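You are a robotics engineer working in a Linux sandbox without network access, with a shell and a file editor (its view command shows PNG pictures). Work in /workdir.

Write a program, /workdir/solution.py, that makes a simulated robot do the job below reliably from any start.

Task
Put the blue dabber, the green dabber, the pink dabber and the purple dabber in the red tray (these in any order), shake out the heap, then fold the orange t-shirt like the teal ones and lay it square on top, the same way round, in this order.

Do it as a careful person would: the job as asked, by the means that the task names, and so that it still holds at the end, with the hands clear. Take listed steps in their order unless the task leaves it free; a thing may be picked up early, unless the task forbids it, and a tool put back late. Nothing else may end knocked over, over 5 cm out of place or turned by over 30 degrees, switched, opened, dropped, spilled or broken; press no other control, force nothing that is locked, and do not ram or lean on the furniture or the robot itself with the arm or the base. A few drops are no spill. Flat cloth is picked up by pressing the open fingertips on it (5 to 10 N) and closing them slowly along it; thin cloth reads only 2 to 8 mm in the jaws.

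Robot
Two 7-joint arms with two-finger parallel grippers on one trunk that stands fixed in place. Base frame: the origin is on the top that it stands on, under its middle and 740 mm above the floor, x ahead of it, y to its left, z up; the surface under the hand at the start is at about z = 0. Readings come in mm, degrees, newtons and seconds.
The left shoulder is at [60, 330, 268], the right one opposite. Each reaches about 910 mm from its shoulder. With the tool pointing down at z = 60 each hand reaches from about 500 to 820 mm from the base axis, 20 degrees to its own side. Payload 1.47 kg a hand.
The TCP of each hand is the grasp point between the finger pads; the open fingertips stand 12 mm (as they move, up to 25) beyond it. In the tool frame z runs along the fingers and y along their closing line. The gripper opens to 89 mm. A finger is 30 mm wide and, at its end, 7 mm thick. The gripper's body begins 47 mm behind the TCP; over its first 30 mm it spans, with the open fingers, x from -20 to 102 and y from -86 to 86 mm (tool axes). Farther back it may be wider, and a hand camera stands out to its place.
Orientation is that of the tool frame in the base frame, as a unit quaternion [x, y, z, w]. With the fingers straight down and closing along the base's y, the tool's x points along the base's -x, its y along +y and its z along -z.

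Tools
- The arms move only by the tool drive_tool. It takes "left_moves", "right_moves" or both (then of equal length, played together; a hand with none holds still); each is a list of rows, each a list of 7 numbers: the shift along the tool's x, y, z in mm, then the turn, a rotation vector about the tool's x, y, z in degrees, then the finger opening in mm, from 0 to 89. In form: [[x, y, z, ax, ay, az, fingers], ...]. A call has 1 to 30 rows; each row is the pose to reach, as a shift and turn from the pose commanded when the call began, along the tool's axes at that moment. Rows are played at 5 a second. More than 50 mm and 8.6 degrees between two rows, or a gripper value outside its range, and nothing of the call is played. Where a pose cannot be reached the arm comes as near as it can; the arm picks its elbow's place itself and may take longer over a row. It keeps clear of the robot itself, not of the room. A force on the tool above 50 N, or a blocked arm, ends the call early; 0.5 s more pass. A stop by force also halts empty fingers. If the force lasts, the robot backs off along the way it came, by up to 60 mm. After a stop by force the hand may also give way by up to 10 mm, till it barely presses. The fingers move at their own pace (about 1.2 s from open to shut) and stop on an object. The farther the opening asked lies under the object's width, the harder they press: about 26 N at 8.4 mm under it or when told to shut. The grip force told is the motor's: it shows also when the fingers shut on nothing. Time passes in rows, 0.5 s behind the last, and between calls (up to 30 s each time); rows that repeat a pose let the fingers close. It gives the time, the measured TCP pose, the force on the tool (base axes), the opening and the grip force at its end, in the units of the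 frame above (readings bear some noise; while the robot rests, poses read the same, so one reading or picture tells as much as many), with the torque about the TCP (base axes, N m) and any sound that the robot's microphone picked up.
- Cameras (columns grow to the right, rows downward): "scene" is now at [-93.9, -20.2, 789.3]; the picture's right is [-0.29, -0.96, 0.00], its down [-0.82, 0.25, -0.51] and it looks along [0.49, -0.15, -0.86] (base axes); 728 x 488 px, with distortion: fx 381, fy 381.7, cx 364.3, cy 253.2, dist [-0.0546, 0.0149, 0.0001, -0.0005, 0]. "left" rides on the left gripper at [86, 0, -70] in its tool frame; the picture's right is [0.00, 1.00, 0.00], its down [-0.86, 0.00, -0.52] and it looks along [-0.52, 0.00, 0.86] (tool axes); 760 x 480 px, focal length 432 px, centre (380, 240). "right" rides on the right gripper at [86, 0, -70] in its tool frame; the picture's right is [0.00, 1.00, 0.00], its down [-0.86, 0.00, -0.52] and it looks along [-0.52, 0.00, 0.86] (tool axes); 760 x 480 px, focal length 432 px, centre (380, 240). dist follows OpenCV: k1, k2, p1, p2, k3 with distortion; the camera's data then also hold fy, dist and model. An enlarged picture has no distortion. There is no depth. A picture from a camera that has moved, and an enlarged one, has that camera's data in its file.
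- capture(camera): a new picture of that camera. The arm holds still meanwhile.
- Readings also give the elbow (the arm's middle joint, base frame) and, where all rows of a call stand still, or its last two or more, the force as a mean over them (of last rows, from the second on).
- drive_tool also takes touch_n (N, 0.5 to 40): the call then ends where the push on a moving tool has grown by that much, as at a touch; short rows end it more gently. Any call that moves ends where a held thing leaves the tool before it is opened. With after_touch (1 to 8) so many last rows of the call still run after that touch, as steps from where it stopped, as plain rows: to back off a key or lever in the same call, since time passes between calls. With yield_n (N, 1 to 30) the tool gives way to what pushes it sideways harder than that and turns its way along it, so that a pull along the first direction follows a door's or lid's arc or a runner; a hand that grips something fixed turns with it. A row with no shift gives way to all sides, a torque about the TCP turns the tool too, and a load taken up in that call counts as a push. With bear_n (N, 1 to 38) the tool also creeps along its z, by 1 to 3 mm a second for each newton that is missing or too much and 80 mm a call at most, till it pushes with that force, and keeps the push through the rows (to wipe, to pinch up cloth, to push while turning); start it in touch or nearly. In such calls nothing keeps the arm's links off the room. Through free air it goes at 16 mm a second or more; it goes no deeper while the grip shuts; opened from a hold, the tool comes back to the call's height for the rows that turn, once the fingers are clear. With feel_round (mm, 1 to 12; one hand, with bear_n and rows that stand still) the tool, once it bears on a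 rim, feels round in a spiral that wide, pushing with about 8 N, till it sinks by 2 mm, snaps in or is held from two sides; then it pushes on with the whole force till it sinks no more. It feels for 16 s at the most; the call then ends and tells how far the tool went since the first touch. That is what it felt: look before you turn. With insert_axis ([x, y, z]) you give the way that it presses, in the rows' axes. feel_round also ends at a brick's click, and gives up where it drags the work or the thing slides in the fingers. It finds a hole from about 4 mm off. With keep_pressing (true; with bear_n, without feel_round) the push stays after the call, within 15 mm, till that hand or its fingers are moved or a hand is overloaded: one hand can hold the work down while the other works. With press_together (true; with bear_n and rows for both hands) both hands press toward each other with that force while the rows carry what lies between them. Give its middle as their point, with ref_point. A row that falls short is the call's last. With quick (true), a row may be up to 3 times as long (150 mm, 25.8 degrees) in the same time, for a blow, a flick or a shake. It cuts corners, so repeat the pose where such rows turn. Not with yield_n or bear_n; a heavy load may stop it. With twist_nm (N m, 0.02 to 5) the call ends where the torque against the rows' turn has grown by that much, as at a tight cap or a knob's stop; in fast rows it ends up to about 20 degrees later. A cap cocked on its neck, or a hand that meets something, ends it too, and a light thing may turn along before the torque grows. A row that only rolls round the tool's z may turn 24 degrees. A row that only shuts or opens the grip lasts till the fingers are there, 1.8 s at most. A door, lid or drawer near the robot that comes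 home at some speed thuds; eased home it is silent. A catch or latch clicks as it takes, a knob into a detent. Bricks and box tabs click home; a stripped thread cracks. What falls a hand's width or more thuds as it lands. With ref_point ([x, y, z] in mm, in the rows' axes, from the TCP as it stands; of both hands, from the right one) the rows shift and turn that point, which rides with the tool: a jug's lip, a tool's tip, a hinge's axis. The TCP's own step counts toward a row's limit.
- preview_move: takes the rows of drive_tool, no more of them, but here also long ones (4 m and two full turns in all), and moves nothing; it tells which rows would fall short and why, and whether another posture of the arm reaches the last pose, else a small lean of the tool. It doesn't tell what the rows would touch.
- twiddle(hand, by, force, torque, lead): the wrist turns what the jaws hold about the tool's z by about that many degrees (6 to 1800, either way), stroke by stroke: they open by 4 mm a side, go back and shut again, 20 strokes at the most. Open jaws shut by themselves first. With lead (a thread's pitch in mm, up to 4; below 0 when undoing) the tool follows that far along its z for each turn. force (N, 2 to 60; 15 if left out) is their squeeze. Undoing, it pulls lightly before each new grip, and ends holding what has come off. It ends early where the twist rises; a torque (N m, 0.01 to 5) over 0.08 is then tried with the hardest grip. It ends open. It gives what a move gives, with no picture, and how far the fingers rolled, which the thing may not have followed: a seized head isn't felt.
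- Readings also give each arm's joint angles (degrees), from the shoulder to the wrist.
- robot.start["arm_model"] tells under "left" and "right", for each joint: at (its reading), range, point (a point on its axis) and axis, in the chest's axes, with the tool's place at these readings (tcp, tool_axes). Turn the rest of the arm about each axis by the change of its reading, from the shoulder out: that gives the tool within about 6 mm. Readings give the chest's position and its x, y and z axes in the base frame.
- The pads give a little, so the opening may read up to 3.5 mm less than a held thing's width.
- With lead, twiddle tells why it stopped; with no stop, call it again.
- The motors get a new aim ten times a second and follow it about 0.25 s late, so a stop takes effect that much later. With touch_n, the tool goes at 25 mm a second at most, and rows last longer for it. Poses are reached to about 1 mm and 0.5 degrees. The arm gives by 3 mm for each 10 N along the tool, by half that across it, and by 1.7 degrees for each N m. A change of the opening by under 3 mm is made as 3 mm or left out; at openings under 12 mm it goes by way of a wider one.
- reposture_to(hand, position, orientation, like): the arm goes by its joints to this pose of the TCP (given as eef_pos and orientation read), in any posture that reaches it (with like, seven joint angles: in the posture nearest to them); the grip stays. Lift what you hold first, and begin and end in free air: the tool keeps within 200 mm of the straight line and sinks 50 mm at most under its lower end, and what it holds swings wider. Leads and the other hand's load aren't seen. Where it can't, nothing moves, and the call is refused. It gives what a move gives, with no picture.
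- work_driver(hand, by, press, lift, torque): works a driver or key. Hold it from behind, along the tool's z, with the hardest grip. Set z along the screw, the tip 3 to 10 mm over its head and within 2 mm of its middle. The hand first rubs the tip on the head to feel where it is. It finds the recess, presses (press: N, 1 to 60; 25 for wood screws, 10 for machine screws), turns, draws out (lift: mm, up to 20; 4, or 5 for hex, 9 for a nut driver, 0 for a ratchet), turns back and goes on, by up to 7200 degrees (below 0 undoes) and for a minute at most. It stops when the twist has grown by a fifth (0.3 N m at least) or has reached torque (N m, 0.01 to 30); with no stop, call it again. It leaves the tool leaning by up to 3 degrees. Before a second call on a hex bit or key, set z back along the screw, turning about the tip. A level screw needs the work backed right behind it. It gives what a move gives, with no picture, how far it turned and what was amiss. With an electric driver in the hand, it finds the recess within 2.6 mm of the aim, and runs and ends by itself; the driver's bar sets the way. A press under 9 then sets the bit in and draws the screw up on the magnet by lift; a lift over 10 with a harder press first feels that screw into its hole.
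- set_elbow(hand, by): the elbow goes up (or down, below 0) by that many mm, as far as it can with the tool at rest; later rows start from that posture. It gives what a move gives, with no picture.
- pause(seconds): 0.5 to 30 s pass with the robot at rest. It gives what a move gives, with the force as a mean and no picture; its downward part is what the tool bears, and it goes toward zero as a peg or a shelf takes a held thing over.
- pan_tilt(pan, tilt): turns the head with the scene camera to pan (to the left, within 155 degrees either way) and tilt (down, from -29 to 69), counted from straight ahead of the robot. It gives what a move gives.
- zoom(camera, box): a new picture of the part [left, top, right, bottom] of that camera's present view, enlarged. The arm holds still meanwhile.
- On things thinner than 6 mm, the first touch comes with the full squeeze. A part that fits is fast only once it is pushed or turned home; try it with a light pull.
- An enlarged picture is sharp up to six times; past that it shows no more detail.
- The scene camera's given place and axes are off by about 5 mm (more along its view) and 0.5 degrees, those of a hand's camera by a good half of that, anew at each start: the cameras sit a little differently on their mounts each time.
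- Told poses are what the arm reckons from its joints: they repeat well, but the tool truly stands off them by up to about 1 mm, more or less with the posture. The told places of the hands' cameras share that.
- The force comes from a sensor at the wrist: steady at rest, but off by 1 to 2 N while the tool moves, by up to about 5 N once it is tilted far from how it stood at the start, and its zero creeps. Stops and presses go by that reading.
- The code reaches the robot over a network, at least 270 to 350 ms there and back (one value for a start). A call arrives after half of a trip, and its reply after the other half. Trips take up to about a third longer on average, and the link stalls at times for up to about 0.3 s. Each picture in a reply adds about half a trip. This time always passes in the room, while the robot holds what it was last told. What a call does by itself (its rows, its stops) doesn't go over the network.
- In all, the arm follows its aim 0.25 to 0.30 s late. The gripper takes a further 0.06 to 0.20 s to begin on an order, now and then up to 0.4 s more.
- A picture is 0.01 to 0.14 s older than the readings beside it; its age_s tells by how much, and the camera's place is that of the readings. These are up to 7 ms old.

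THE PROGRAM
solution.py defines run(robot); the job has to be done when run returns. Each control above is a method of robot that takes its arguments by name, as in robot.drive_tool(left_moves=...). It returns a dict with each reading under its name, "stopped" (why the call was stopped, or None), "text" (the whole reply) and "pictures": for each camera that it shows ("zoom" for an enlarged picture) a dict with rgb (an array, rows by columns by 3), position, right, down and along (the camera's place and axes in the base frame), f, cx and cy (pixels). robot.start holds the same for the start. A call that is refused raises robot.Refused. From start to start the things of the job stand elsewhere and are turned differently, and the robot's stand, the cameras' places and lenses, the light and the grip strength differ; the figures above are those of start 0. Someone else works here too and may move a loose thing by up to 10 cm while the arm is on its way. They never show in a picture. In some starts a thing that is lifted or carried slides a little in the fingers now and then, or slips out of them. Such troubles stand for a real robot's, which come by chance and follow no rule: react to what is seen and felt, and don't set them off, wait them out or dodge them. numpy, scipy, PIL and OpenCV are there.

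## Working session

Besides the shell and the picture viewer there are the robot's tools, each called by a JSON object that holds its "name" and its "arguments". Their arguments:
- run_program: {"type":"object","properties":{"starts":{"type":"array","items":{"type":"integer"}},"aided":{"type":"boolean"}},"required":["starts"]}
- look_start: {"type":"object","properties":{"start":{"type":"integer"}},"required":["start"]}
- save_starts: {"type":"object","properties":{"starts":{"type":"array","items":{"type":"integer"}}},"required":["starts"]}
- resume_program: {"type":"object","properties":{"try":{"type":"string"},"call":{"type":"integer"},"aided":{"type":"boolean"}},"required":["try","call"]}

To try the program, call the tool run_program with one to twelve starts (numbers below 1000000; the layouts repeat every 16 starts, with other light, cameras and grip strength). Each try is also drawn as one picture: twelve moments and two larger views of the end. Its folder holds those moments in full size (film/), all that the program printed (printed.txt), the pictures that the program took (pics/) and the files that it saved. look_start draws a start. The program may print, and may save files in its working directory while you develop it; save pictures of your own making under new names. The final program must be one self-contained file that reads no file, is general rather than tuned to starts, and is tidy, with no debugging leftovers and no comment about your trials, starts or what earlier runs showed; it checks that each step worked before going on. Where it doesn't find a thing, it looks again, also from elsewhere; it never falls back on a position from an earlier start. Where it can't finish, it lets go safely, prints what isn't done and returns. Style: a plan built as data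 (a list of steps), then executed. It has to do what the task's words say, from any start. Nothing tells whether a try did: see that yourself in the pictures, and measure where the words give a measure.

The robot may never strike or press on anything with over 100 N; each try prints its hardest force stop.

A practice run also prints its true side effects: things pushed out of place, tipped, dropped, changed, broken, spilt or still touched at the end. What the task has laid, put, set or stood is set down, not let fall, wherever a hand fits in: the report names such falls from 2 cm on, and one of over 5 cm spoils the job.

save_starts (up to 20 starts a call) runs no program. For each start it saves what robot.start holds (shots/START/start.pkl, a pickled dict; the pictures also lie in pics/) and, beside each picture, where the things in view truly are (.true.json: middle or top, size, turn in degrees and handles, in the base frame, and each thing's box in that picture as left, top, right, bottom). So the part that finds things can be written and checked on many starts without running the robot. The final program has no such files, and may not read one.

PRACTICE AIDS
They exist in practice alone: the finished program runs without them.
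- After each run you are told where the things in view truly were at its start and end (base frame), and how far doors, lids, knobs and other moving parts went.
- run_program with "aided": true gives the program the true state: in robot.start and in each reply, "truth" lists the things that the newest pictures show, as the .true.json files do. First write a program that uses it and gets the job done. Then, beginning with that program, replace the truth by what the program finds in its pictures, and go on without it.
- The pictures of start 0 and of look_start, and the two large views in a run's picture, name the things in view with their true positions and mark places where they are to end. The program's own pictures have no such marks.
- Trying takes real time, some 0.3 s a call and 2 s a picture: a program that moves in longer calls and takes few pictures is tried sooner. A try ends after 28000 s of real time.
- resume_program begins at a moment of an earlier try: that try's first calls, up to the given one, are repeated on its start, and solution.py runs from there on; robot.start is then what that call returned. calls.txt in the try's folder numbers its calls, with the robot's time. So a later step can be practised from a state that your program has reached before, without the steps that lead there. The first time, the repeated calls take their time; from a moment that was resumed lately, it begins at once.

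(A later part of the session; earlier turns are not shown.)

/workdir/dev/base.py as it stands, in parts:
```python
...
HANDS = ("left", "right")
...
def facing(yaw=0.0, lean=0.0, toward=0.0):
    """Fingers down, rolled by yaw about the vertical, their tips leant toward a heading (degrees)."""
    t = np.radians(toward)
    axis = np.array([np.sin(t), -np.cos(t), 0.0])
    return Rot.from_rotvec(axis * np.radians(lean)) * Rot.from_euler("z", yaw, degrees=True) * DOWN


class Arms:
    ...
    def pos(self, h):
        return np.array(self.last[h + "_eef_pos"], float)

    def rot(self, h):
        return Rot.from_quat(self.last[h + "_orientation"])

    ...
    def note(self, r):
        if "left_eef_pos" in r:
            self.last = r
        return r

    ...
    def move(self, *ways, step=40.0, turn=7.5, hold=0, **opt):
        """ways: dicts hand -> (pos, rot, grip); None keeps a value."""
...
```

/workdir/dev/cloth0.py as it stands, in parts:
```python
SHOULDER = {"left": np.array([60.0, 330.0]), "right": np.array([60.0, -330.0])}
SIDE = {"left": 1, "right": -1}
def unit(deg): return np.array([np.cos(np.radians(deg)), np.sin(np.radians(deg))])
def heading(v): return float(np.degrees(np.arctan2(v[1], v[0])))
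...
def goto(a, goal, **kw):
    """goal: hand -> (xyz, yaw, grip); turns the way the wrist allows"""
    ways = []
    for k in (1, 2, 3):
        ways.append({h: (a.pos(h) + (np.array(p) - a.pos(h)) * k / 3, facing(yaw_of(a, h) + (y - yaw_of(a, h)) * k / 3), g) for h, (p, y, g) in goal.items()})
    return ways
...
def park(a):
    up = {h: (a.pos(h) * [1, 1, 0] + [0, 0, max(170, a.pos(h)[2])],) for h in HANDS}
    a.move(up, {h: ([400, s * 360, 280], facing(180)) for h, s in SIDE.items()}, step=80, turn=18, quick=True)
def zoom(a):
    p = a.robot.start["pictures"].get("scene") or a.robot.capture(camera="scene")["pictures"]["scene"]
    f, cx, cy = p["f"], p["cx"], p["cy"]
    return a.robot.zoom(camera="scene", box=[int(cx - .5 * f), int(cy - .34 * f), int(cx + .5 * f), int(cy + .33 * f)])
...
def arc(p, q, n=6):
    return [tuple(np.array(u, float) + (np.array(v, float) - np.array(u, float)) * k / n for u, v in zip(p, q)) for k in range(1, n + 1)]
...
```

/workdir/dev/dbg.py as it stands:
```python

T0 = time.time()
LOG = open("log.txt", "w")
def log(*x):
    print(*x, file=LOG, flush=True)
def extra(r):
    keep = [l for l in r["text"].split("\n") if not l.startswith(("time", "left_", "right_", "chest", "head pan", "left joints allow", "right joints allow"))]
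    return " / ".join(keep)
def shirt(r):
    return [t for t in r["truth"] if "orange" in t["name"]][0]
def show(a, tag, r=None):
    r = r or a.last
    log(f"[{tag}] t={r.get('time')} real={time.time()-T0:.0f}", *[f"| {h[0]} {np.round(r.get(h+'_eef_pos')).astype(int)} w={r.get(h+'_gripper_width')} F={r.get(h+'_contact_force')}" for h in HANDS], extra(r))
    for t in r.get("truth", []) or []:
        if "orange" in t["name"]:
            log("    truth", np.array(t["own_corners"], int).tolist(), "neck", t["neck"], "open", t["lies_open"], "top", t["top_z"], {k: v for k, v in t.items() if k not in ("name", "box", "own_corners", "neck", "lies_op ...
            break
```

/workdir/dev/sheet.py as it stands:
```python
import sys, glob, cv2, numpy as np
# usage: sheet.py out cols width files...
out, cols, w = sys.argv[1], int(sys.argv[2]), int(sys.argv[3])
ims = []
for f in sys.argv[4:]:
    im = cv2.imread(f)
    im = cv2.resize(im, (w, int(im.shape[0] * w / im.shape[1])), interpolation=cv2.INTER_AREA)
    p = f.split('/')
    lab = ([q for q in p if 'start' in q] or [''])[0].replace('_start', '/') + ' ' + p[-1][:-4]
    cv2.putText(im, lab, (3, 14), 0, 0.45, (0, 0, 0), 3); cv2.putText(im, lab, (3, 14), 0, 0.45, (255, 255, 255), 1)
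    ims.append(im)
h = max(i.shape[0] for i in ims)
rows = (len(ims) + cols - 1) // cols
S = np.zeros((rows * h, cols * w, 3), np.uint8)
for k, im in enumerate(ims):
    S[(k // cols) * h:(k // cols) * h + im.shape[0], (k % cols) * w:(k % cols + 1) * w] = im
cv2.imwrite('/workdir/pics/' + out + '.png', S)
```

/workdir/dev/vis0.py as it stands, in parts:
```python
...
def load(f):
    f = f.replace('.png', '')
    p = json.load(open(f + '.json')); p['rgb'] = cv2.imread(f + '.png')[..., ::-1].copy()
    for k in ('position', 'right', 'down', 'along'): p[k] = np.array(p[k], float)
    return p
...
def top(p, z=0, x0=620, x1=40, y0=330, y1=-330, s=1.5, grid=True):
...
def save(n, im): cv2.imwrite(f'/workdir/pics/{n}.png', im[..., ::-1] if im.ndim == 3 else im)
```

View /workdir/pics/s.png

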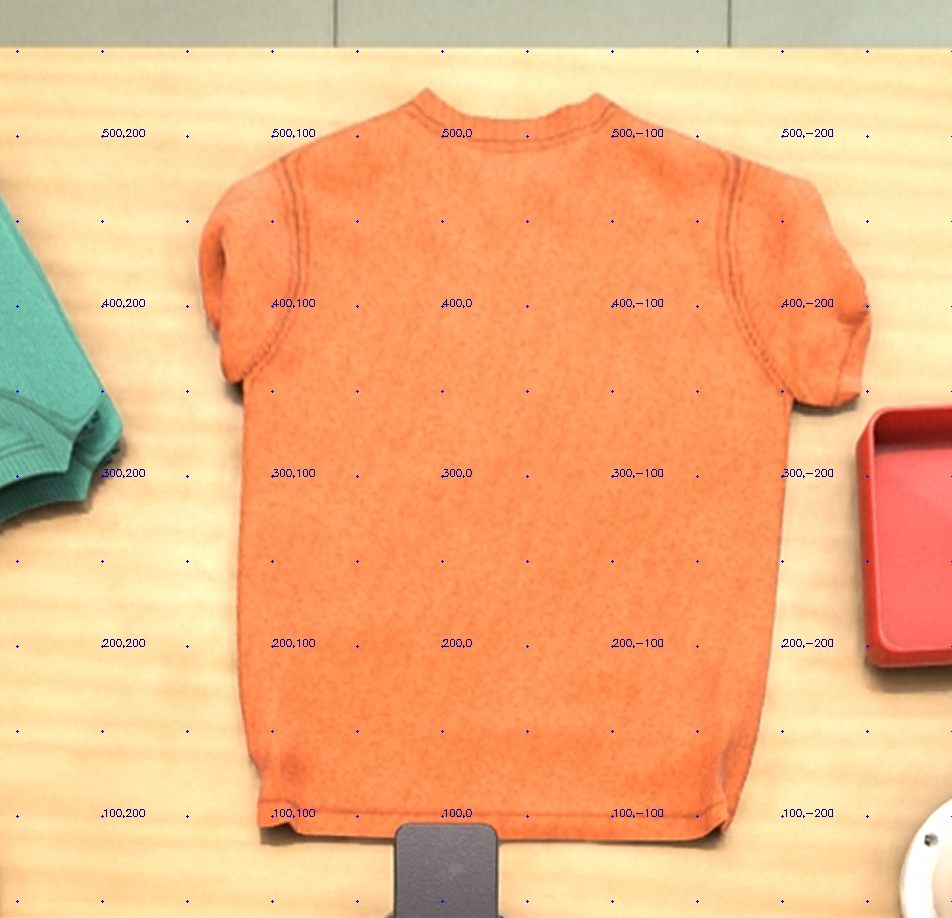

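```bash
cd /workdir/dev; python3 -c "
from vis0 import *
import pickle
ims=[]
for s in (3,7,15,14,11,2):
    p=pickle.load(open(f'../shots/{s}/start.pkl','rb'))['pictures']['scene']
    im=top(p,0,x0=750,x1=-350,y0=850,y1=-800,s=0.45,grid=False)
    for x in range(-300,750,100):
        cv2.line(im,(0,int((750-x)*.45)),(800,int((750-x)*.45)),(0,0,255),1); cv2.putText(im,str(x),(0,int((750-x)*.45)),0,.4,(0,0,255))
    for y in range(-700,850,100): cv2.putText(im,'|'+str(y),(int((850-y)*.45),10),0,.35,(0,0,255))
    ims.append(im)
save('s',np.vstack([np.hstack(ims[i:i+2]) for i in (0,2,4)]))"
```

```text
(no output)
```

View /workdir/pics/s.png

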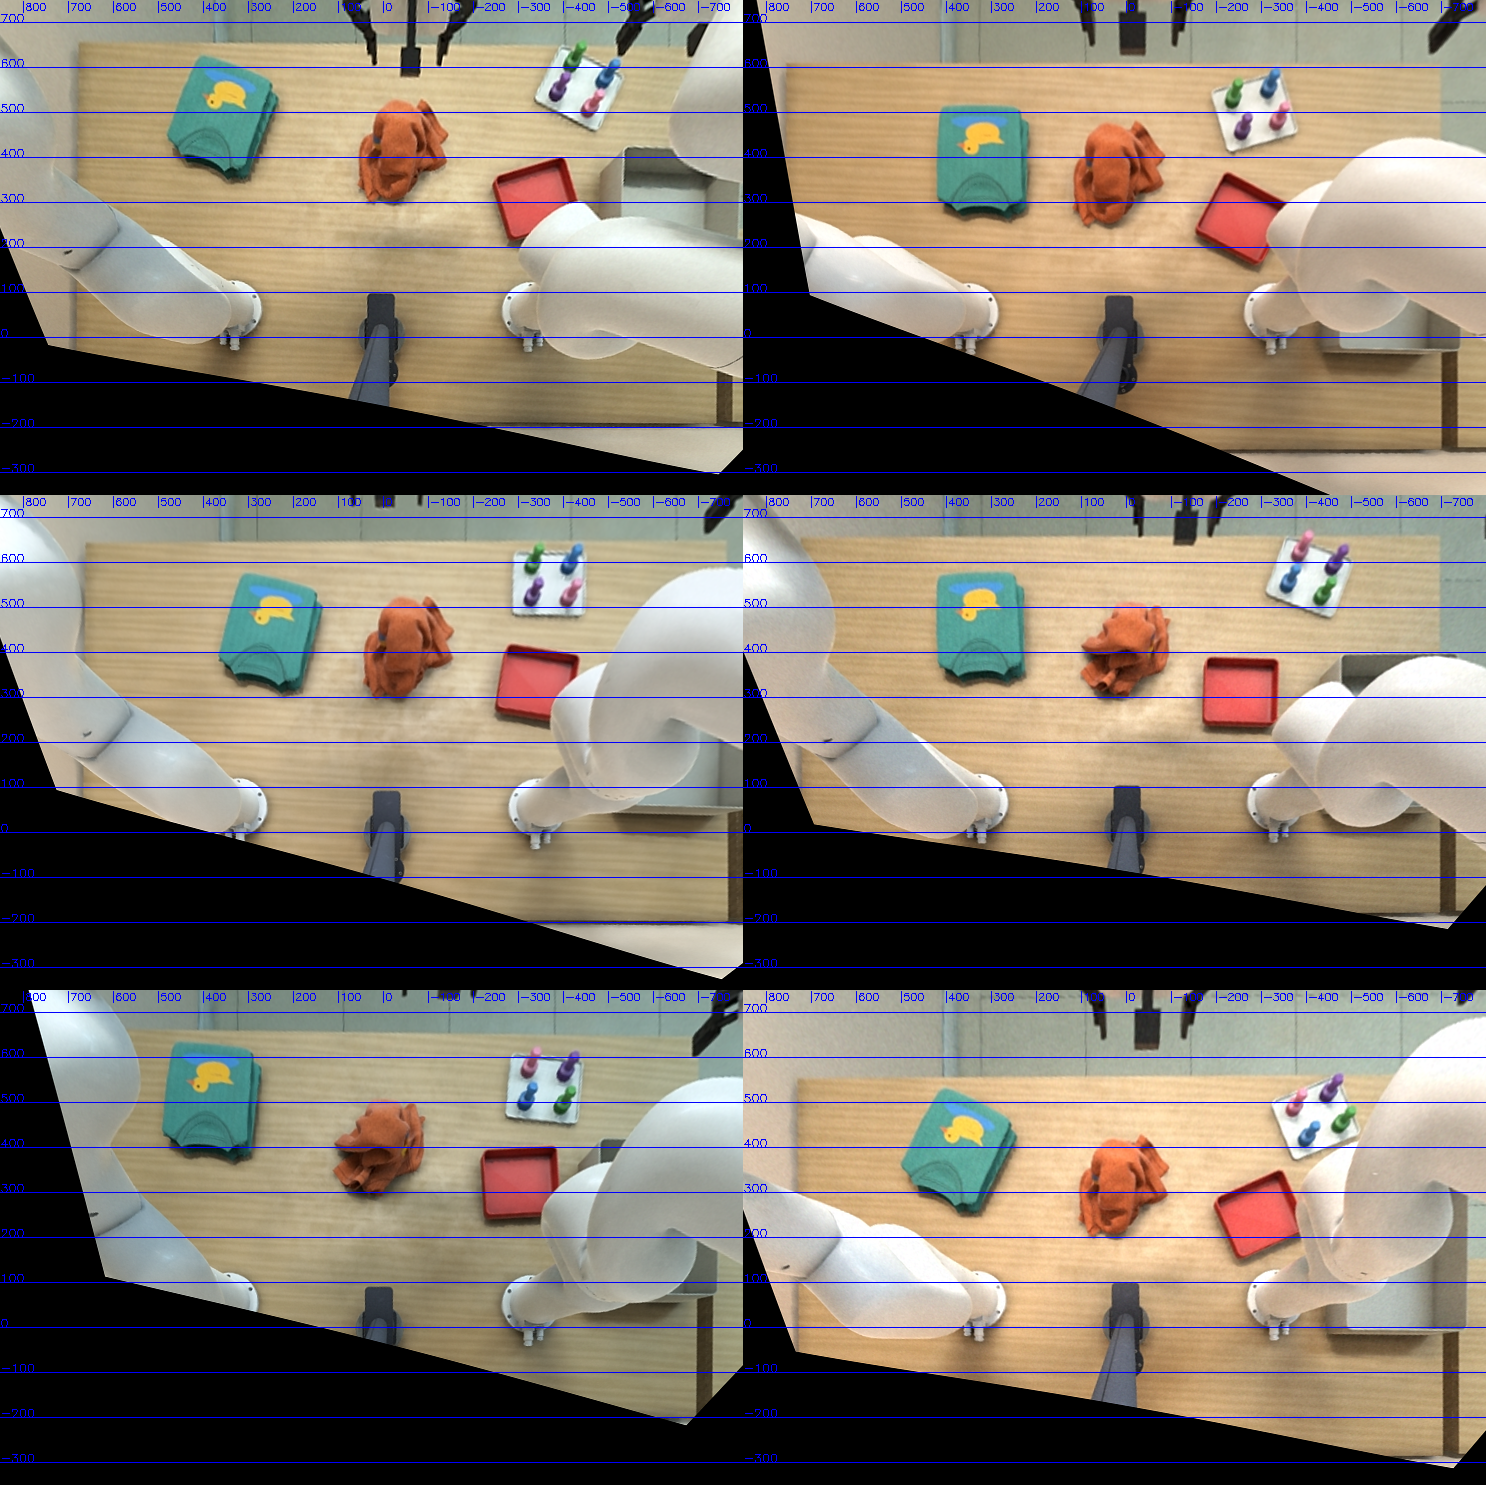

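```bash
cd /workdir/dev && python3 - <<'EOF'
s=open('dbg.py').read()
s=s.replace("F={r.get(h+'_contact_force')}\"","F={r.get(h+'_contact_force')} e={np.round(r.get(h+'_elbow')[:2]).astype(int)} j3={r.get(h+'_joint angles')[2]:.0f}\"")
open('dbg.py','w').write(s)
EOF
cat >> cloth0.py <<'EOF'

def tip(xy, z, rot, w=None):
    return (np.array([xy[0], xy[1], z]) - 25 * rot.apply([0, 0, 1]), rot, w)
def edge_pinch(a, e, out, yaw, bite, w0=40, z=30, force=7, zfree=110):
    """e: edge point; out: unit outward; inner finger stays put"""
    def c(h, w): return e[h] + out[h] * (-bite[h] + w / 2)
    a.move(*goto(a, {h: ([*c(h, w0), zfree], yaw[h], w0) for h in e}), step=80, turn=18, quick=True)
    a.move({h: ([*c(h, w0), z + 10],) for h in e}, {h: ([*c(h, w0), z],) for h in e}); show(a, "down")
    z0 = {h: a.pos(h)[2] for h in e}
    a.move(*[{h: ([*c(h, max(w, 5)), z0[h]], None, w) for h in e} for w in [w0] * 3 + list(np.arange(w0 - 7, 8, -7)) + [0]], bear_n=force); show(a, "shut")
def side_fold(a, e, out, half, cy, bite, tilt, sweep):
    outs = {h: out for h in e}
    edge_pinch(a, e, outs, {h: 180 for h in e}, bite)
    ways = []
    land = {}
    for t in np.linspace(0, np.pi, 9)[1:]:
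        w = {}
        for h in e:
            d = abs(e[h][1] - cy[h]) - bite[h] - half
            f = e[h] - out * (bite[h] + d)
            land[h] = f - out * (d - 8)
            w[h] = tip(f + out * (4 + (d - 4) * np.cos(t)), 3 + 9 * t / np.pi + 0.8 * d * np.sin(t), facing(180, tilt * t / np.pi, heading(out)))
        ways.append(w)
    a.move(*ways); show(a, "over")
    for h in HANDS: a.robot.capture(camera=h)
    r = facing(180, tilt, heading(out))
    a.move({h: tip(land[h] - out * 6, 14 + 8 * np.sin(np.radians(tilt)), r, 20) for h in e}, hold=2); show(a, "open")
    a.move({h: tip(land[h] - out * (6 + sweep), 16 + 8 * np.sin(np.radians(tilt)), r, 20) for h in e}, {h: tip(land[h] - out * (16 + sweep), 70, r, 20) for h in e}, step=15); show(a, "swept")
    for h in HANDS: a.robot.capture(camera=h)
    park(a); show(a, "parked")
    return zoom(a)
EOF
cat > p5.py <<'EOF'

def run(robot):
    a = Arms(robot)
    side_fold(a, {"left": np.array([135., 113]), "right": np.array([430., 143])}, np.array([0., 1]), 90, {"left": -34.5, "right": -42}, {"left": 22, "right": 32}, 45, 30)
    side_fold(a, {"left": np.array([135., -182]), "right": np.array([430., -237])}, np.array([0., -1]), 90, {"left": -34.5, "right": -42}, {"left": 22, "right": 32}, 0, 30)
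EOF
cat base.py dbg.py cloth0.py p5.py > ../solution.py
```

```text
(no output)
```

{"name": "resume_program", "arguments": {"try": "runs/006_start0", "call": 27, "aided": true}}

```text
start 0: the program ran to its end; ended at 119 s after 26 calls; force stops 0; side effects: none; picture: runs/007_start0/film.png
truly, at the start (base frame, mm): dabber middle [461.0, -480.0, 31.0], turned -93.0 degrees; red tray top [264.0, -322.0, 4.0], turned 93.0 degrees; dabber middle [465.0, -400.0, 31.0], turned -93.0 degrees; dabber middle [389.0, -476.0, 31.0], turned -93.0 degrees; dabber middle [393.0, -396.0, 31.0], turned -93.0 degrees; orange t-shirt middle [305.0, -37.0, 33.0], its own corners (two of the hem, then the upper outer ends) [[231.0, -35.0, 2.0], [295.0, -30.0, 2.0], [346.0, -134.0, 1.0], [248.0, 41.0, 1.0]], the middle of its top edge [394.0, -54.0, 2.0], 20% lying open; white palette middle [427.0, -438.0, 5.0], turned 87.0 degrees; red tray middle [264.0, -322.0, 15.0], turned 93.0 degrees; folded teal t-shirt middle [365.0, 315.0, 31.0], turned 118.0 degrees; grey shirt tray middle [98.0, -604.0, 43.0], turned 88.0 degrees
truly, at the end (base frame, mm): dabber middle [461.0, -480.0, 31.0], turned -93.0 degrees; red tray top [264.0, -322.0, 4.0], turned 93.0 degrees; dabber middle [465.0, -400.0, 31.0], turned -93.0 degrees; dabber middle [389.0, -476.0, 31.0], turned -93.0 degrees; dabber middle [393.0, -396.0, 31.0], turned -93.0 degrees; orange t-shirt middle [317.0, -37.0, 8.0], its own corners (two of the hem, then the upper outer ends) [[98.0, -69.0, 16.0], [106.0, 31.0, 21.0], [390.0, 4.0, 29.0], [406.0, -67.0, 13.0]], the middle of its top edge [515.0, -38.0, 2.0], 53% lying open; folded teal t-shirt middle [365.0, 315.0, 31.0],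 turned 118.0 degrees; folded teal t-shirt middle [359.0, 311.0, 10.0], turned 116.0 degrees; white palette middle [427.0, -438.0, 5.0], turned 87.0 degrees; red tray middle [264.0, -322.0, 15.0], turned 93.0 degrees
```

```bash
cd /workdir/runs/; ls; d=$(ls -d 007*); cut -c1-250 $d/log.txt; ls $d/pics/*.png
```

```text
002_start1
003_start0
004_start0
004_start1
005_start1
006_start0
006_start1
006_start11
006_start3
007_start0
[down] t=83.8 real=279 | l [135 111  31] w=39.4 F=[-0.1, -0.2, 0.2] e=[  2 364] j3=27 | r [431 132  30] w=39.8 F=[-0.5, -0.1, 0.5] e=[114 -92] j3=-42 
    truth [[92, -162, 2], [96, 104, 2], [392, 126, 6], [406, -218, 1]] neck [515.0, -37.0, 2.0] open 0.91 top 23.0 {}
[shut] t=86.5 real=291 | l [136  92  27] w=3.9 F=[-0.1, 0.8, 6.8] e=[ 16 341] j3=30 | r [430 115  29] w=4.7 F=[-0.2, 1.0, 6.1] e=[112 -98] j3=-42 
    truth [[92, -162, 2], [106, 100, 3], [388, 123, 1], [406, -218, 1]] neck [515.0, -37.0, 2.0] open 0.87 top 28.0 {}
[over] t=89.7 real=308 | l [135  12  26] w=3.5 F=[-0.1, -0.3, 1.2] e=[168 155] j3=33 | r [429 -26  26] w=4.3 F=[-0.7, 0.1, 1.2] e=[ 167 -206] j3=-32 
    truth [[92, -162, 2], [105, 34, 16], [395, 4, 26], [406, -218, 1]] neck [515.0, -37.0, 2.0] open 0.72 top 32.0 {}
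[open] t=92.2 real=321 | l [134   4  37] w=19.5 F=[0.1, 0.0, -0.2] e=[165 155] j3=33 | r [430 -31  37] w=20.3 F=[-0.3, -0.2, -0.4] e=[ 163 -215] j3=-33 
    truth [[92, -162, 2], [106, 33, 22], [391, 6, 29], [406, -218, 1]] neck [515.0, -37.0, 2.0] open 0.72 top 35.0 {}
[swept] t=94.2 real=328 | l [136 -36  88] w=19.5 F=[-0.1, 0.3, -0.5] e=[156 150] j3=33 | r [430 -71  88] w=20.3 F=[-0.4, 0.0, -0.1] e=[ 136 -269] j3=-37 
    truth [[92, -162, 2], [106, 32, 21], [390, -1, 30], [406, -218, 1]] neck [515.0, -37.0, 2.0] open 0.72 top 31.0 {}
[parked] t=97.9 real=332 | l [400 362 280] w=19.5 F=[0.0, 0.1, 0.0] e=[-25 378] j3=-20 | r [ 399 -359  281] w=20.3 F=[-0.4, -0.7, 0.0] e=[ -27 -401] j3=-26 
    truth [[92, -162, 2], [106, 32, 21], [390, -1, 30], [406, -218, 1]] neck [515.0, -37.0, 2.0] open 0.72 top 31.0 {}
[down] t=104.6 real=341 | l [ 134 -180   30] w=39.8 F=[0.0, 0.0, 0.3] e=[144 164] j3=27 | r [ 430 -225   30] w=40.6 F=[-0.3, -0.1, 0.3] e=[ 143 -292] j3=-19 
    truth [[90, -166, 2], [106, 32, 21], [390, -1, 30], [405, -218, 1]] neck [515.0, -37.0, 2.0] open 0.72 top 31.0 {}
[shut] t=107.0 real=351 | l [ 135 -165   28] w=3.5 F=[0.1, -1.4, 4.7] e=[141 173] j3=27 | r [ 432 -208   28] w=3.1 F=[-0.9, -1.7, 6.6] e=[ 147 -285] j3=-17 
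    truth [[91, -173, 4], [106, 31, 21], [390, -1, 30], [407, -214, 1]] neck [515.0, -37.0, 2.0] open 0.7 top 31.0 {}
[over] t=109.8 real=362 | l [135 -94  34] w=3.1 F=[0.3, -0.4, 0.6] e=[121 220] j3=30 | r [428 -67  34] w=2.7 F=[-0.2, -0.1, 0.6] e=[ 161 -241] j3=-9 
    truth [[104, -106, 7], [106, 31, 21], [390, -1, 30], [404, -76, 10]] neck [515.0, -38.0, 2.0] open 0.53 top 31.0 {}
[open] t=112.2 real=373 | l [134 -92  38] w=20.3 F=[-0.1, -0.4, 0.0] e=[117 225] j3=30 | r [430 -61  39] w=19.9 F=[-0.3, -0.2, -0.6] e=[ 160 -241] j3=-9 
    truth [[103, -102, 9], [106, 31, 21], [390, -1, 30], [406, -77, 13]] neck [515.0, -38.0, 2.0] open 0.53 top 32.0 {}
[swept] t=114.5 real=380 | l [134 -50  96] w=20.3 F=[-0.2, 0.0, 0.1] e=[ 58 290] j3=34 | r [430 -21  95] w=19.9 F=[-0.2, 0.1, -0.3] e=[ 144 -249] j3=-8 
    truth [[98, -69, 16], [106, 31, 21], [390, 4, 29], [406, -67, 13]] neck [515.0, -38.0, 2.0] open 0.53 top 35.0 {}
[parked] t=118.2 real=383 | l [401 359 281] w=20.3 F=[0.1, -0.4, 0.2] e=[-25 387] j3=-22 | r [ 401 -360  280] w=19.9 F=[-0.2, -0.1, -0.2] e=[ -23 -410] j3=-29 
    truth [[98, -69, 16], [106, 31, 21], [390, 4, 29], [406, -67, 13]] neck [515.0, -38.0, 2.0] open 0.53 top 35.0 {}
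007_start0/pics/039_zoom.png
007_start0/pics/046_left.png
007_start0/pics/047_right.png
007_start0/pics/050_left.png
007_start0/pics/051_right.png
007_start0/pics/054_scene.png
007_start0/pics/055_zoom.png
007_start0/pics/061_left.png
007_start0/pics/062_right.png
007_start0/pics/066_left.png
007_start0/pics/067_right.png
007_start0/pics/070_scene.png
007_start0/pics/071_zoom.png
```

```bash
cd /workdir/runs/007_start0/pics; python3 /workdir/dev/sheet.py s 3 520 046_left.png 050_left.png 055_zoom.png 061_left.png 066_left.png 071_zoom.png
```

```text
(no output)
```

View /workdir/pics/s.png

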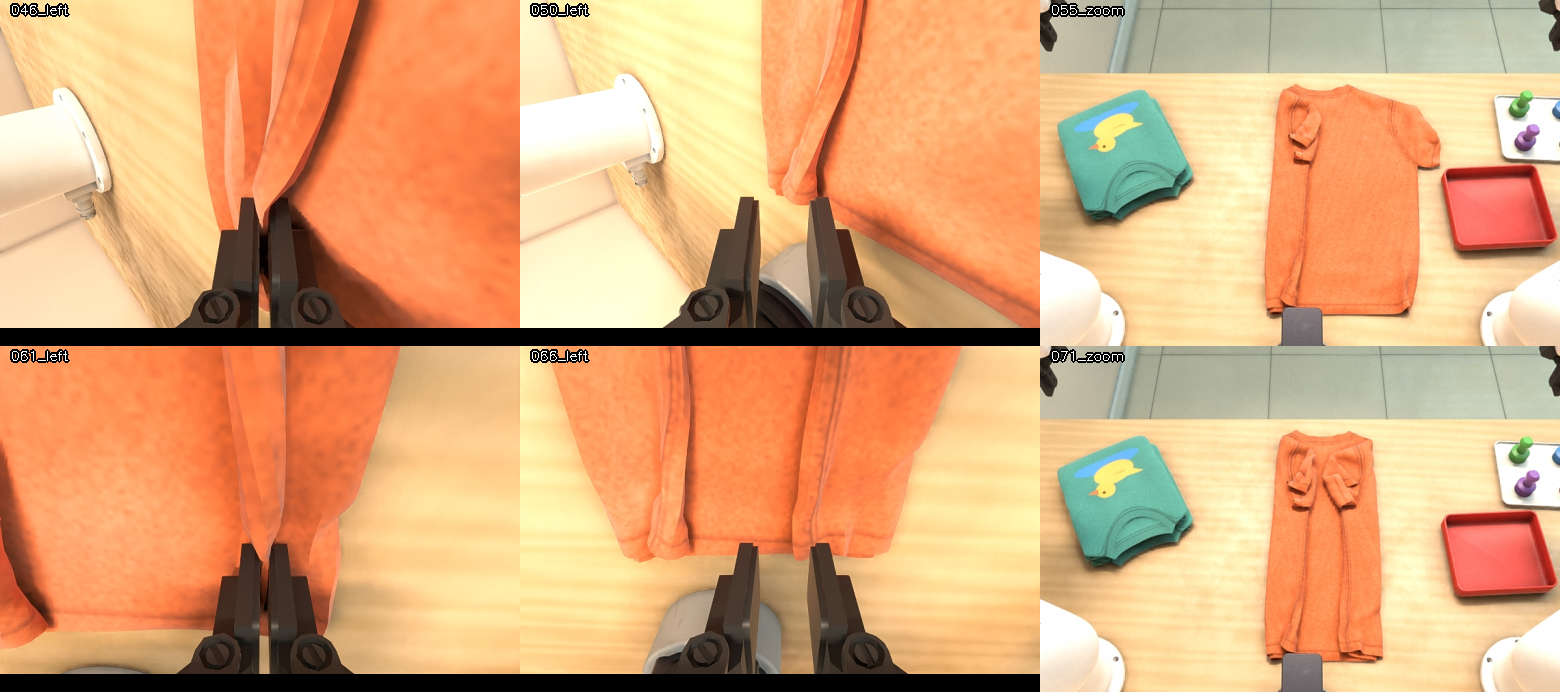

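```bash
cd /workdir/dev; python3 -c "
from vis0 import *
save('s',top(load('../runs/007_start0/pics/071_zoom.png'),6,y0=130,y1=-200,x0=560,x1=60,s=1.6))"
```

```text
(no output)
```

View /workdir/pics/s.png

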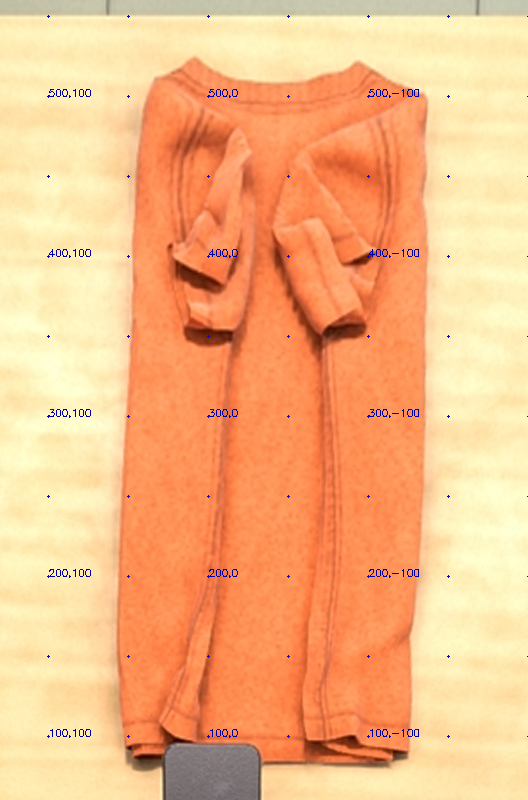

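```bash
cd /workdir/dev && cat > p6.py <<'EOF'

def run(robot):
    a = Arms(robot)
    e = {"left": np.array([508., 20]), "right": np.array([502., -116])}
    edge_pinch(a, e, {h: unit(0) for h in e}, {"left": 270, "right": 90}, {h: 26 for h in e})
    p0 = {h: a.pos(h)[:2] for h in e}
    land = {"left": np.array([108., 33]), "right": np.array([112., -106])}
    ways = []
    for t in np.linspace(0, np.pi, 15)[1:]:
        k = (1 - np.cos(t)) / 2
        ways.append({h: tip(p0[h] + (land[h] - p0[h]) * k, 3 + 18 * t / np.pi + 140 * np.sin(t), facing(180 + s * (90 - 30 * k))) for h, s in SIDE.items()})
    a.move(*ways, step=45); show(a, "over")
    for h in HANDS: a.robot.capture(camera=h)
    a.move({h: tip(land[h] - [6, 0], 22, a.rot(h), 24) for h in e}, hold=2); show(a, "open")
    a.move({h: tip(land[h] - [30, 0], 24, a.rot(h), 24) for h in e}, {h: tip(land[h] - [35, 0], 80, a.rot(h), 24) for h in e}, step=15); show(a, "swept")
    for h in HANDS: a.robot.capture(camera=h)
    park(a); show(a, "parked")
    zoom(a)
    a.move({"right": ([230, -30, 170], facing(180, 10, 0), 89)}, step=80, turn=18, quick=True)
    robot.capture(camera="right")
    a.move({"right": ([400, -360, 280], facing(180))}, step=80, turn=18, quick=True)
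EOF
cat base.py dbg.py cloth0.py p6.py > ../solution.py; tail -n 2 ../runs/007_start0/calls.txt
```

```text
52 118.5 s capture
53 119.0 s zoom
```

{"name": "resume_program", "arguments": {"try": "runs/007_start0", "call": 53, "aided": true}}

```text
start 0: the program ran to its end; ended at 144 s after 16 calls; force stops 0; side effects: none; picture: runs/008_start0/film.png
truly, at the start (base frame, mm): dabber middle [461.0, -480.0, 31.0], turned -93.0 degrees; red tray top [264.0, -322.0, 4.0], turned 93.0 degrees; dabber middle [465.0, -400.0, 31.0], turned -93.0 degrees; dabber middle [389.0, -476.0, 31.0], turned -93.0 degrees; dabber middle [393.0, -396.0, 31.0], turned -93.0 degrees; orange t-shirt middle [305.0, -37.0, 33.0], its own corners (two of the hem, then the upper outer ends) [[231.0, -35.0, 2.0], [295.0, -30.0, 2.0], [346.0, -134.0, 1.0], [248.0, 41.0, 1.0]], the middle of its top edge [394.0, -54.0, 2.0], 20% lying open; white palette middle [427.0, -438.0, 5.0], turned 87.0 degrees; red tray middle [264.0, -322.0, 15.0], turned 93.0 degrees; folded teal t-shirt middle [365.0, 315.0, 31.0], turned 118.0 degrees; grey shirt tray middle [98.0, -604.0, 43.0], turned 88.0 degrees
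truly, at the end (base frame, mm): dabber middle [461.0, -480.0, 31.0], turned -93.0 degrees; red tray top [264.0, -322.0, 4.0], turned 93.0 degrees; dabber middle [465.0, -400.0, 31.0], turned -93.0 degrees; dabber middle [389.0, -476.0, 31.0], turned -93.0 degrees; dabber middle [393.0, -396.0, 31.0], turned -93.0 degrees; orange t-shirt middle [188.0, -34.0, 14.0], its own corners (two of the hem, then the upper outer ends) [[98.0, -66.0, 12.0], [102.0, 4.0, 10.0], [194.0, 8.0, 9.0], [178.0, -93.0, 15.0]], the middle of its top edge [89.0, -20.0, 7.0], 27% lying open; folded teal t-shirt middle [365.0, 315.0, 31.0], turned 118.0 degrees; folded teal t-shirt middle [359.0, 311.0, 10.0], turned 116.0 degrees; white palette middle [427.0, -438.0, 5.0], turned 87.0 degrees; red tray middle [264.0, -322.0, 15.0], turned 93.0 degrees
```

```bash
cd /workdir/runs/; d=$(ls -d 008*); cut -c1-350 $d/log.txt; cd $d/pics; python3 /workdir/dev/sheet.py s 3 520 $(ls *.png | grep -v scene | tail -6); tail -n 1 ../calls.txt
```

```text
[down] t=122.8 real=116 | l [503  19  32] w=40.6 F=[-0.2, 0.1, 0.5] e=[214 219] j3=-1 | r [ 496 -116   30] w=40.2 F=[-0.1, -0.1, 0.7] e=[ 193 -243] j3=-10 
    truth [[98, -69, 16], [106, 31, 21], [390, 4, 30], [406, -67, 13]] neck [515.0, -38.0, 2.0] open 0.53 top 35.0 {}
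[shut] t=125.3 real=132 | l [486  19  30] w=3.5 F=[0.9, 0.3, 6.3] e=[206 220] j3=-1 | r [ 482 -115   30] w=3.5 F=[1.5, -0.8, 6.3] e=[ 185 -246] j3=-10 
    truth [[98, -69, 16], [106, 31, 21], [392, 4, 30], [408, -67, 13]] neck [512.0, -37.0, 8.0] open 0.52 top 35.0 {}
[over] t=129.7 real=158 | l [106  34  44] w=3.1 F=[-0.2, -0.1, 0.8] e=[ 38 321] j3=26 | r [ 108 -107   46] w=3.5 F=[-0.3, -0.2, 0.5] e=[  13 -403] j3=16 
    truth [[98, -66, 12], [102, 6, 10], [193, 8, 9], [178, -93, 15]] neck [127.0, -22.0, 39.0] open 0.26 top 46.0 {}
[open] t=132.2 real=173 | l [102  33  47] w=24.2 F=[0.2, -0.4, 0.0] e=[ 35 326] j3=27 | r [ 106 -106   47] w=24.6 F=[-0.7, -0.4, 0.4] e=[  13 -404] j3=16 
    truth [[99, -66, 13], [103, 4, 11], [194, 8, 10], [178, -93, 15]] neck [134.0, -23.0, 43.0] open 0.26 top 50.0 {}
[swept] t=134.2 real=182 | l [ 73  33 105] w=24.2 F=[0.1, -0.2, -0.3] e=[  8 391] j3=24 | r [  78 -106  105] w=24.6 F=[-0.3, -0.3, -0.1] e=[  -4 -483] j3=16 
    truth [[98, -66, 12], [102, 4, 10], [194, 8, 9], [178, -93, 15]] neck [89.0, -20.0, 7.0] open 0.27 top 38.0 {}
[parked] t=138.4 real=188 | l [402 359 280] w=24.2 F=[0.0, 0.1, -0.5] e=[  4 508] j3=-48 | r [ 401 -360  279] w=24.6 F=[-0.4, 0.0, -0.3] e=[  23 -547] j3=-52 
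    truth [[98, -66, 12], [102, 4, 10], [194, 8, 9], [178, -93, 15]] neck [89.0, -20.0, 7.0] open 0.27 top 38.0 {}
69 143.6 s drive_tool
```

View /workdir/pics/s.png

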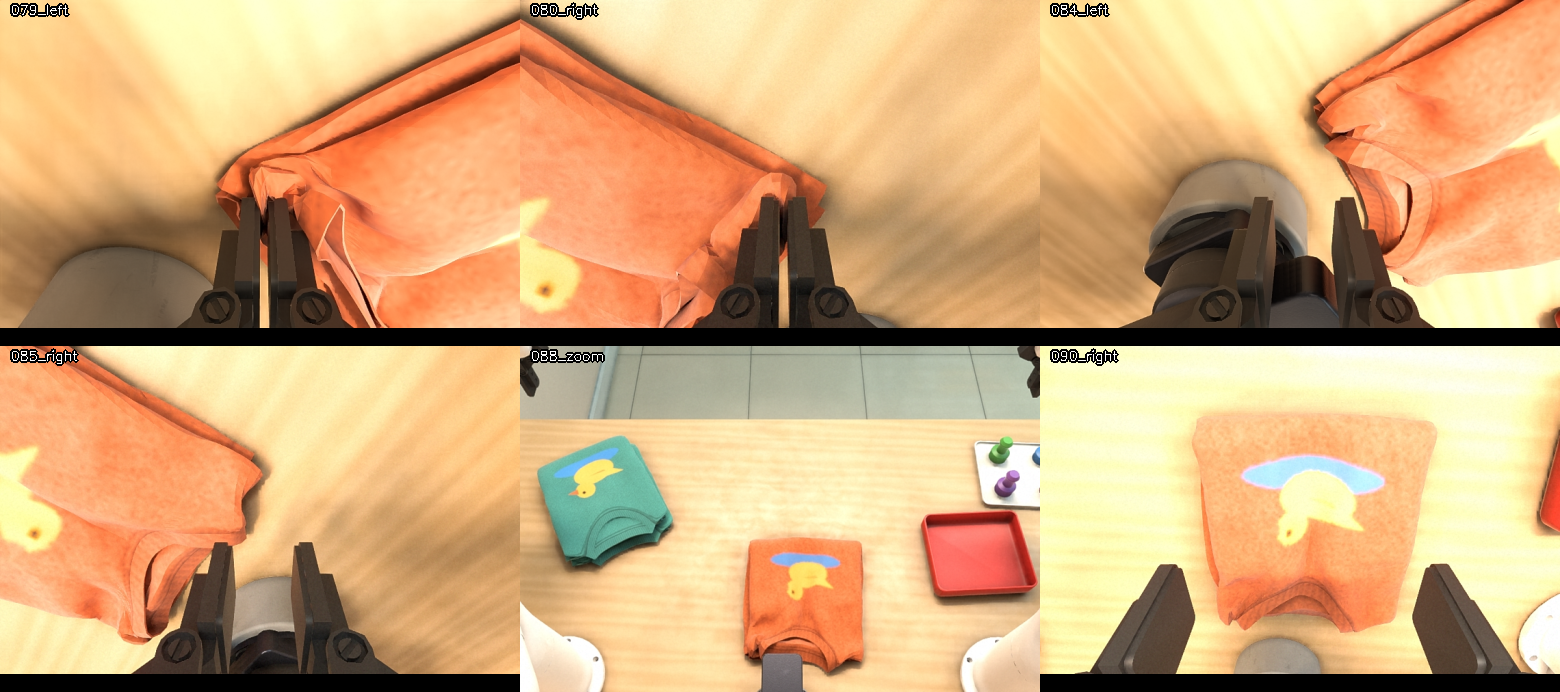

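```bash
cd /workdir/dev; python3 -c "
from vis0 import *
save('s',np.hstack([top(load('../runs/008_start0/pics/'+f),12,y0=110,y1=-180,x0=330,x1=40,s=2) for f in ('088_zoom','090_right')]))"
```

```text
(no output)
```

View /workdir/pics/s.png

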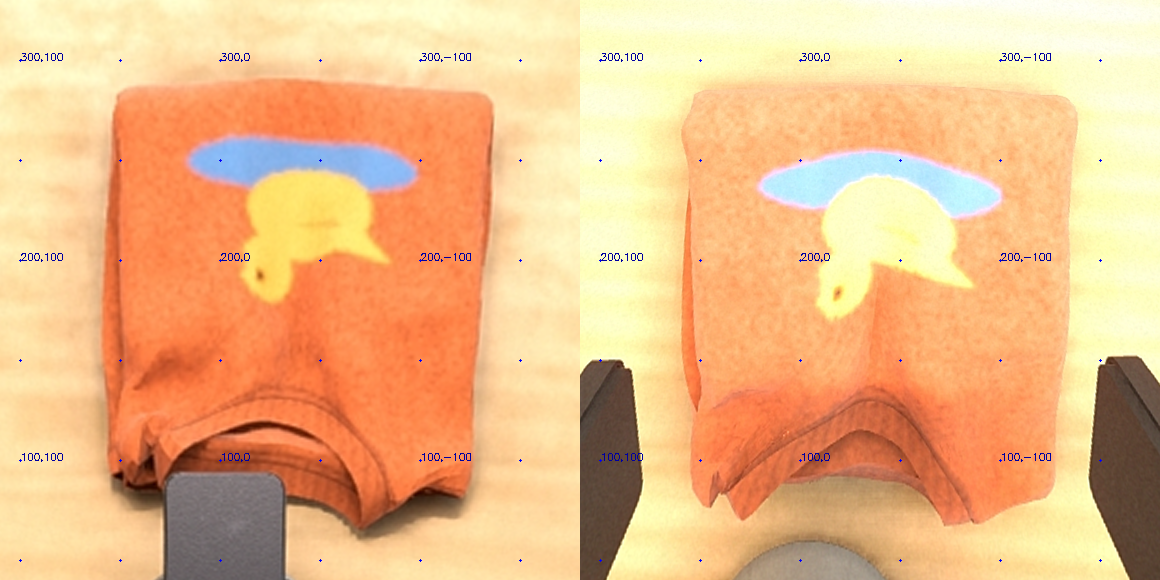

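```bash
cd /workdir/dev && cat >> cloth0.py <<'EOF'

def wrist(h, p, lean):
    l = np.radians(lean)
    r = np.linalg.norm(np.array(p[:2]) - SHOULDER[h])
    return np.array([r - 272 * np.sin(l) - 76 * np.cos(l), p[2] - 268 + 272 * np.cos(l) - 76 * np.sin(l)])
def auto(h, xy, z, yaw, w=None):
    p = [xy[0], xy[1], z]
    lean = next((l for l in np.arange(0, 70, 1.0) if np.linalg.norm(wrist(h, p, l)) < 625), 70)
    return tip(xy, z, facing(yaw, lean, heading(np.array(xy) - SHOULDER[h])), w)
EOF
cat > p7.py <<'EOF'

def run(robot):
    a = Arms(robot)
    for h, s in SIDE.items():
        a.note(a.robot.reposture_to(hand=h, position=[400, s * 300, 250], orientation=list(facing(180).as_quat()), like=[0, 0, 0, 100, 0, 80, 0]))
    show(a, "home")
    g = {"left": np.array([124., 26]), "right": np.array([124., -98])}
    out = {h: unit(180 - s * 20) for h, s in SIDE.items()}
    off = {h: 180 + s * 70 for h, s in SIDE.items()}
    edge_pinch(a, g, out, off, {h: 0 for h in g}, w0=60, z=40, force=9)
    for h in HANDS: a.robot.capture(camera=h)
    c0, sp = np.array([124., -36]), 126
    def both(c, th, z, w=None):
        return {h: auto(h, np.array(c) + s * sp / 2 * unit(th + 90), z, th + off[h], w) for h, s in SIDE.items()}
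    a.move(both(c0 + [5, 0], 0, 40), both(c0 + [50, 0], 0, 120), both(c0 + [140, 0], 0, 190), both(c0 + [160, 0], 0, 250)); show(a, "up")
    a.robot.capture(camera="scene")
    P, th = np.array([365., 315]), 28
    f = unit(th)
    a.move(*[both(*k) for k in arc((c0 + [160, 0], 0, 250), (P + 110 * f, th, 240))]); show(a, "there")
    a.robot.capture(camera="scene")
    a.move(*[both(P + (110 - 161 * np.sin(t)) * f, th, 46 + 150 * np.cos(t)) for t in np.linspace(0, np.pi / 2, 10)]); show(a, "laid")
    for h in HANDS: a.robot.capture(camera=h)
    def opened(w, z):
        return {h: auto(h, P - 51 * f + s * sp / 2 * unit(th + 90) + (w - 10) / 2 * unit(th + 180 - s * 20), z, th + off[h], w) for h, s in SIDE.items()}
    a.move(opened(24, 46), opened(36, 46), opened(48, 46), opened(60, 46), opened(60, 46), opened(60, 70), opened(60, 150)); show(a, "open")
    a.move({"right": ([400, -300, 250], facing(180)), "left": ([*(P + 20 * f), 230], facing(180 + th, 20, th), 89)}, step=80, turn=18, quick=True)
    a.robot.capture(camera="left")
    a.move({"left": ([450, 40, 100], facing(90, 35, 110))}, step=80, turn=18, quick=True); show(a, "side")
    a.robot.capture(camera="left")
    log(shirt(a.last))
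EOF
cat base.py dbg.py cloth0.py p7.py > ../solution.py
```

```text
(no output)
```

{"name": "resume_program", "arguments": {"try": "runs/008_start0", "call": 69, "aided": true}}

```text
start 0: the program ran to its end; ended at 179 s after 19 calls; force stops 0; side effects: none; picture: runs/009_start0/film.png
truly, at the start (base frame, mm): dabber middle [461.0, -480.0, 31.0], turned -93.0 degrees; red tray top [264.0, -322.0, 4.0], turned 93.0 degrees; dabber middle [465.0, -400.0, 31.0], turned -93.0 degrees; dabber middle [389.0, -476.0, 31.0], turned -93.0 degrees; dabber middle [393.0, -396.0, 31.0], turned -93.0 degrees; orange t-shirt middle [305.0, -37.0, 33.0], its own corners (two of the hem, then the upper outer ends) [[231.0, -35.0, 2.0], [295.0, -30.0, 2.0], [346.0, -134.0, 1.0], [248.0, 41.0, 1.0]], the middle of its top edge [394.0, -54.0, 2.0], 20% lying open; white palette middle [427.0, -438.0, 5.0], turned 87.0 degrees; red tray middle [264.0, -322.0, 15.0], turned 93.0 degrees; folded teal t-shirt middle [365.0, 315.0, 31.0], turned 118.0 degrees; grey shirt tray middle [98.0, -604.0, 43.0], turned 88.0 degrees
truly, at the end (base frame, mm): dabber middle [461.0, -480.0, 31.0], turned -93.0 degrees; red tray top [264.0, -322.0, 4.0], turned 93.0 degrees; dabber middle [465.0, -400.0, 31.0], turned -93.0 degrees; dabber middle [389.0, -476.0, 31.0], turned -93.0 degrees; dabber middle [393.0, -396.0, 31.0], turned -93.0 degrees; orange t-shirt middle [376.0, 327.0, 55.0], its own corners (two of the hem, then the upper outer ends) [[311.0, 255.0, 51.0], [284.0, 321.0, 52.0], [360.0, 370.0, 50.0], [398.0, 271.0, 57.0]], the middle of its top edge [277.0, 288.0, 43.0], 28% lying open; red tray middle [264.0, -322.0, 15.0], turned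 93.0 degrees; white palette middle [427.0, -438.0, 5.0], turned 87.0 degrees; folded teal t-shirt middle [359.0, 311.0, 10.0], turned 116.0 degrees; folded teal t-shirt middle [365.0, 316.0, 31.0], turned 118.0 degrees
```

```bash
cd /workdir/runs/; d=$(ls -d 009*); cut -c1-400 $d/log.txt; cd $d/pics; python3 /workdir/dev/sheet.py s 3 520 $(ls *.png | tail -8); tail -n 1 ../calls.txt
```

```text
[home] t=148.1 real=77 | l [399 299 250] w=24.2 F=[0.0, 0.1, 0.0] e=[-21 332] j3=2 | r [ 400 -300  249] w=88.9 F=[-0.3, -0.1, -0.1] e=[ -21 -331] j3=2 
    truth [[98, -66, 12], [102, 4, 10], [194, 8, 9], [178, -93, 15]] neck [89.0, -20.0, 7.0] open 0.27 top 38.0 {}
[down] t=152.9 real=82 | l [97 36 40] w=60.1 F=[-0.3, 0.1, 0.3] e=[-132  311] j3=83 | r [  96 -108   41] w=59.7 F=[-0.1, -0.1, -0.1] e=[ -22 -398] j3=36 
    truth [[98, -66, 12], [103, 4, 10], [194, 8, 9], [178, -93, 15]] neck [88.0, -20.0, 6.0] open 0.27 top 36.0 {}
[shut] t=155.9 real=102 | l [121  24  34] w=7.0 F=[-2.7, 0.2, 9.0] e=[-119  279] j3=88 | r [121 -98  33] w=6.6 F=[-3.5, -1.3, 10.2] e=[  -5 -359] j3=35 
    truth [[101, -61, 10], [107, -2, 10], [192, 8, 9], [176, -93, 15]] neck [85.0, -18.0, 15.0] open 0.24 top 42.0 {}
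[up] t=159.6 real=127 | l [285  28 272] w=6.2 F=[-0.4, -0.1, -0.4] e=[-72 261] j3=52 | r [285 -99 272] w=6.2 F=[-0.2, 0.0, -0.7] e=[ -37 -376] j3=12 
    truth [[267, -63, 249], [269, 2, 240], [277, 14, 153], [284, -92, 168]] neck [252.0, -17.0, 253.0] open 0.11 top 278.0 {}
[there] t=163.7 real=148 | l [432 422 265] w=6.2 F=[0.1, -0.3, -0.5] e=[ 31 288] j3=19 | r [488 302 263] w=5.9 F=[-0.4, -0.3, -0.3] e=[ 219 -143] j3=20 
    truth [[460, 333, 242], [429, 390, 232], [428, 403, 145], [486, 318, 160]] neck [424.0, 366.0, 246.0] open 0.1 top 269.0 {}
[laid] t=167.4 real=173 | l [292 346  75] w=6.2 F=[-4.7, 0.8, 16.0] e=[-53 257] j3=26 | r [350 237  75] w=5.1 F=[-1.4, -0.8, 5.4] e=[ 202 -141] j3=18 
    truth [[314, 256, 54], [285, 322, 49], [360, 369, 50], [398, 270, 56]] neck [281.0, 293.0, 56.0] open 0.25 top 80.0 {}
[open] t=171.1 real=203 | l [264 344 170] w=59.7 F=[-0.2, -0.3, -0.1] e=[-143  226] j3=18 | r [334 216 172] w=60.1 F=[-0.5, -0.1, 0.1] e=[ 177 -172] j3=20 
    truth [[311, 255, 51], [284, 321, 52], [360, 370, 50], [398, 271, 57]] neck [277.0, 288.0, 43.0] open 0.28 top 76.0 {}
[side] t=178.0 real=209 | l [451  39 102] w=88.5 F=[0.0, -0.1, -0.3] e=[260 222] j3=30 | r [ 400 -298  251] w=60.1 F=[-0.4, 0.0, -0.3] e=[ -20 -360] j3=-9 
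    truth [[311, 255, 51], [284, 321, 52], [360, 370, 50], [398, 271, 57]] neck [277.0, 288.0, 43.0] open 0.28 top 76.0 {}
{'name': 'orange t-shirt', 'centre': [376.0, 327.0, 55.0], 'corners': [[502.0, 279.0, 49.0], [419.0, 454.0, 53.0], [254.0, 364.0, 46.0], [329.0, 211.0, 48.0]], 'top_z': 76.0, 'own_corners': [[311.0, 255.0, 51.0], [284.0, 321.0, 52.0], [360.0, 370.0, 50.0], [398.0, 271.0, 57.0]], 'lies_open': 0.28, 'neck': [277.0, 288.0, 43.0]}
88 178.3 s capture
```

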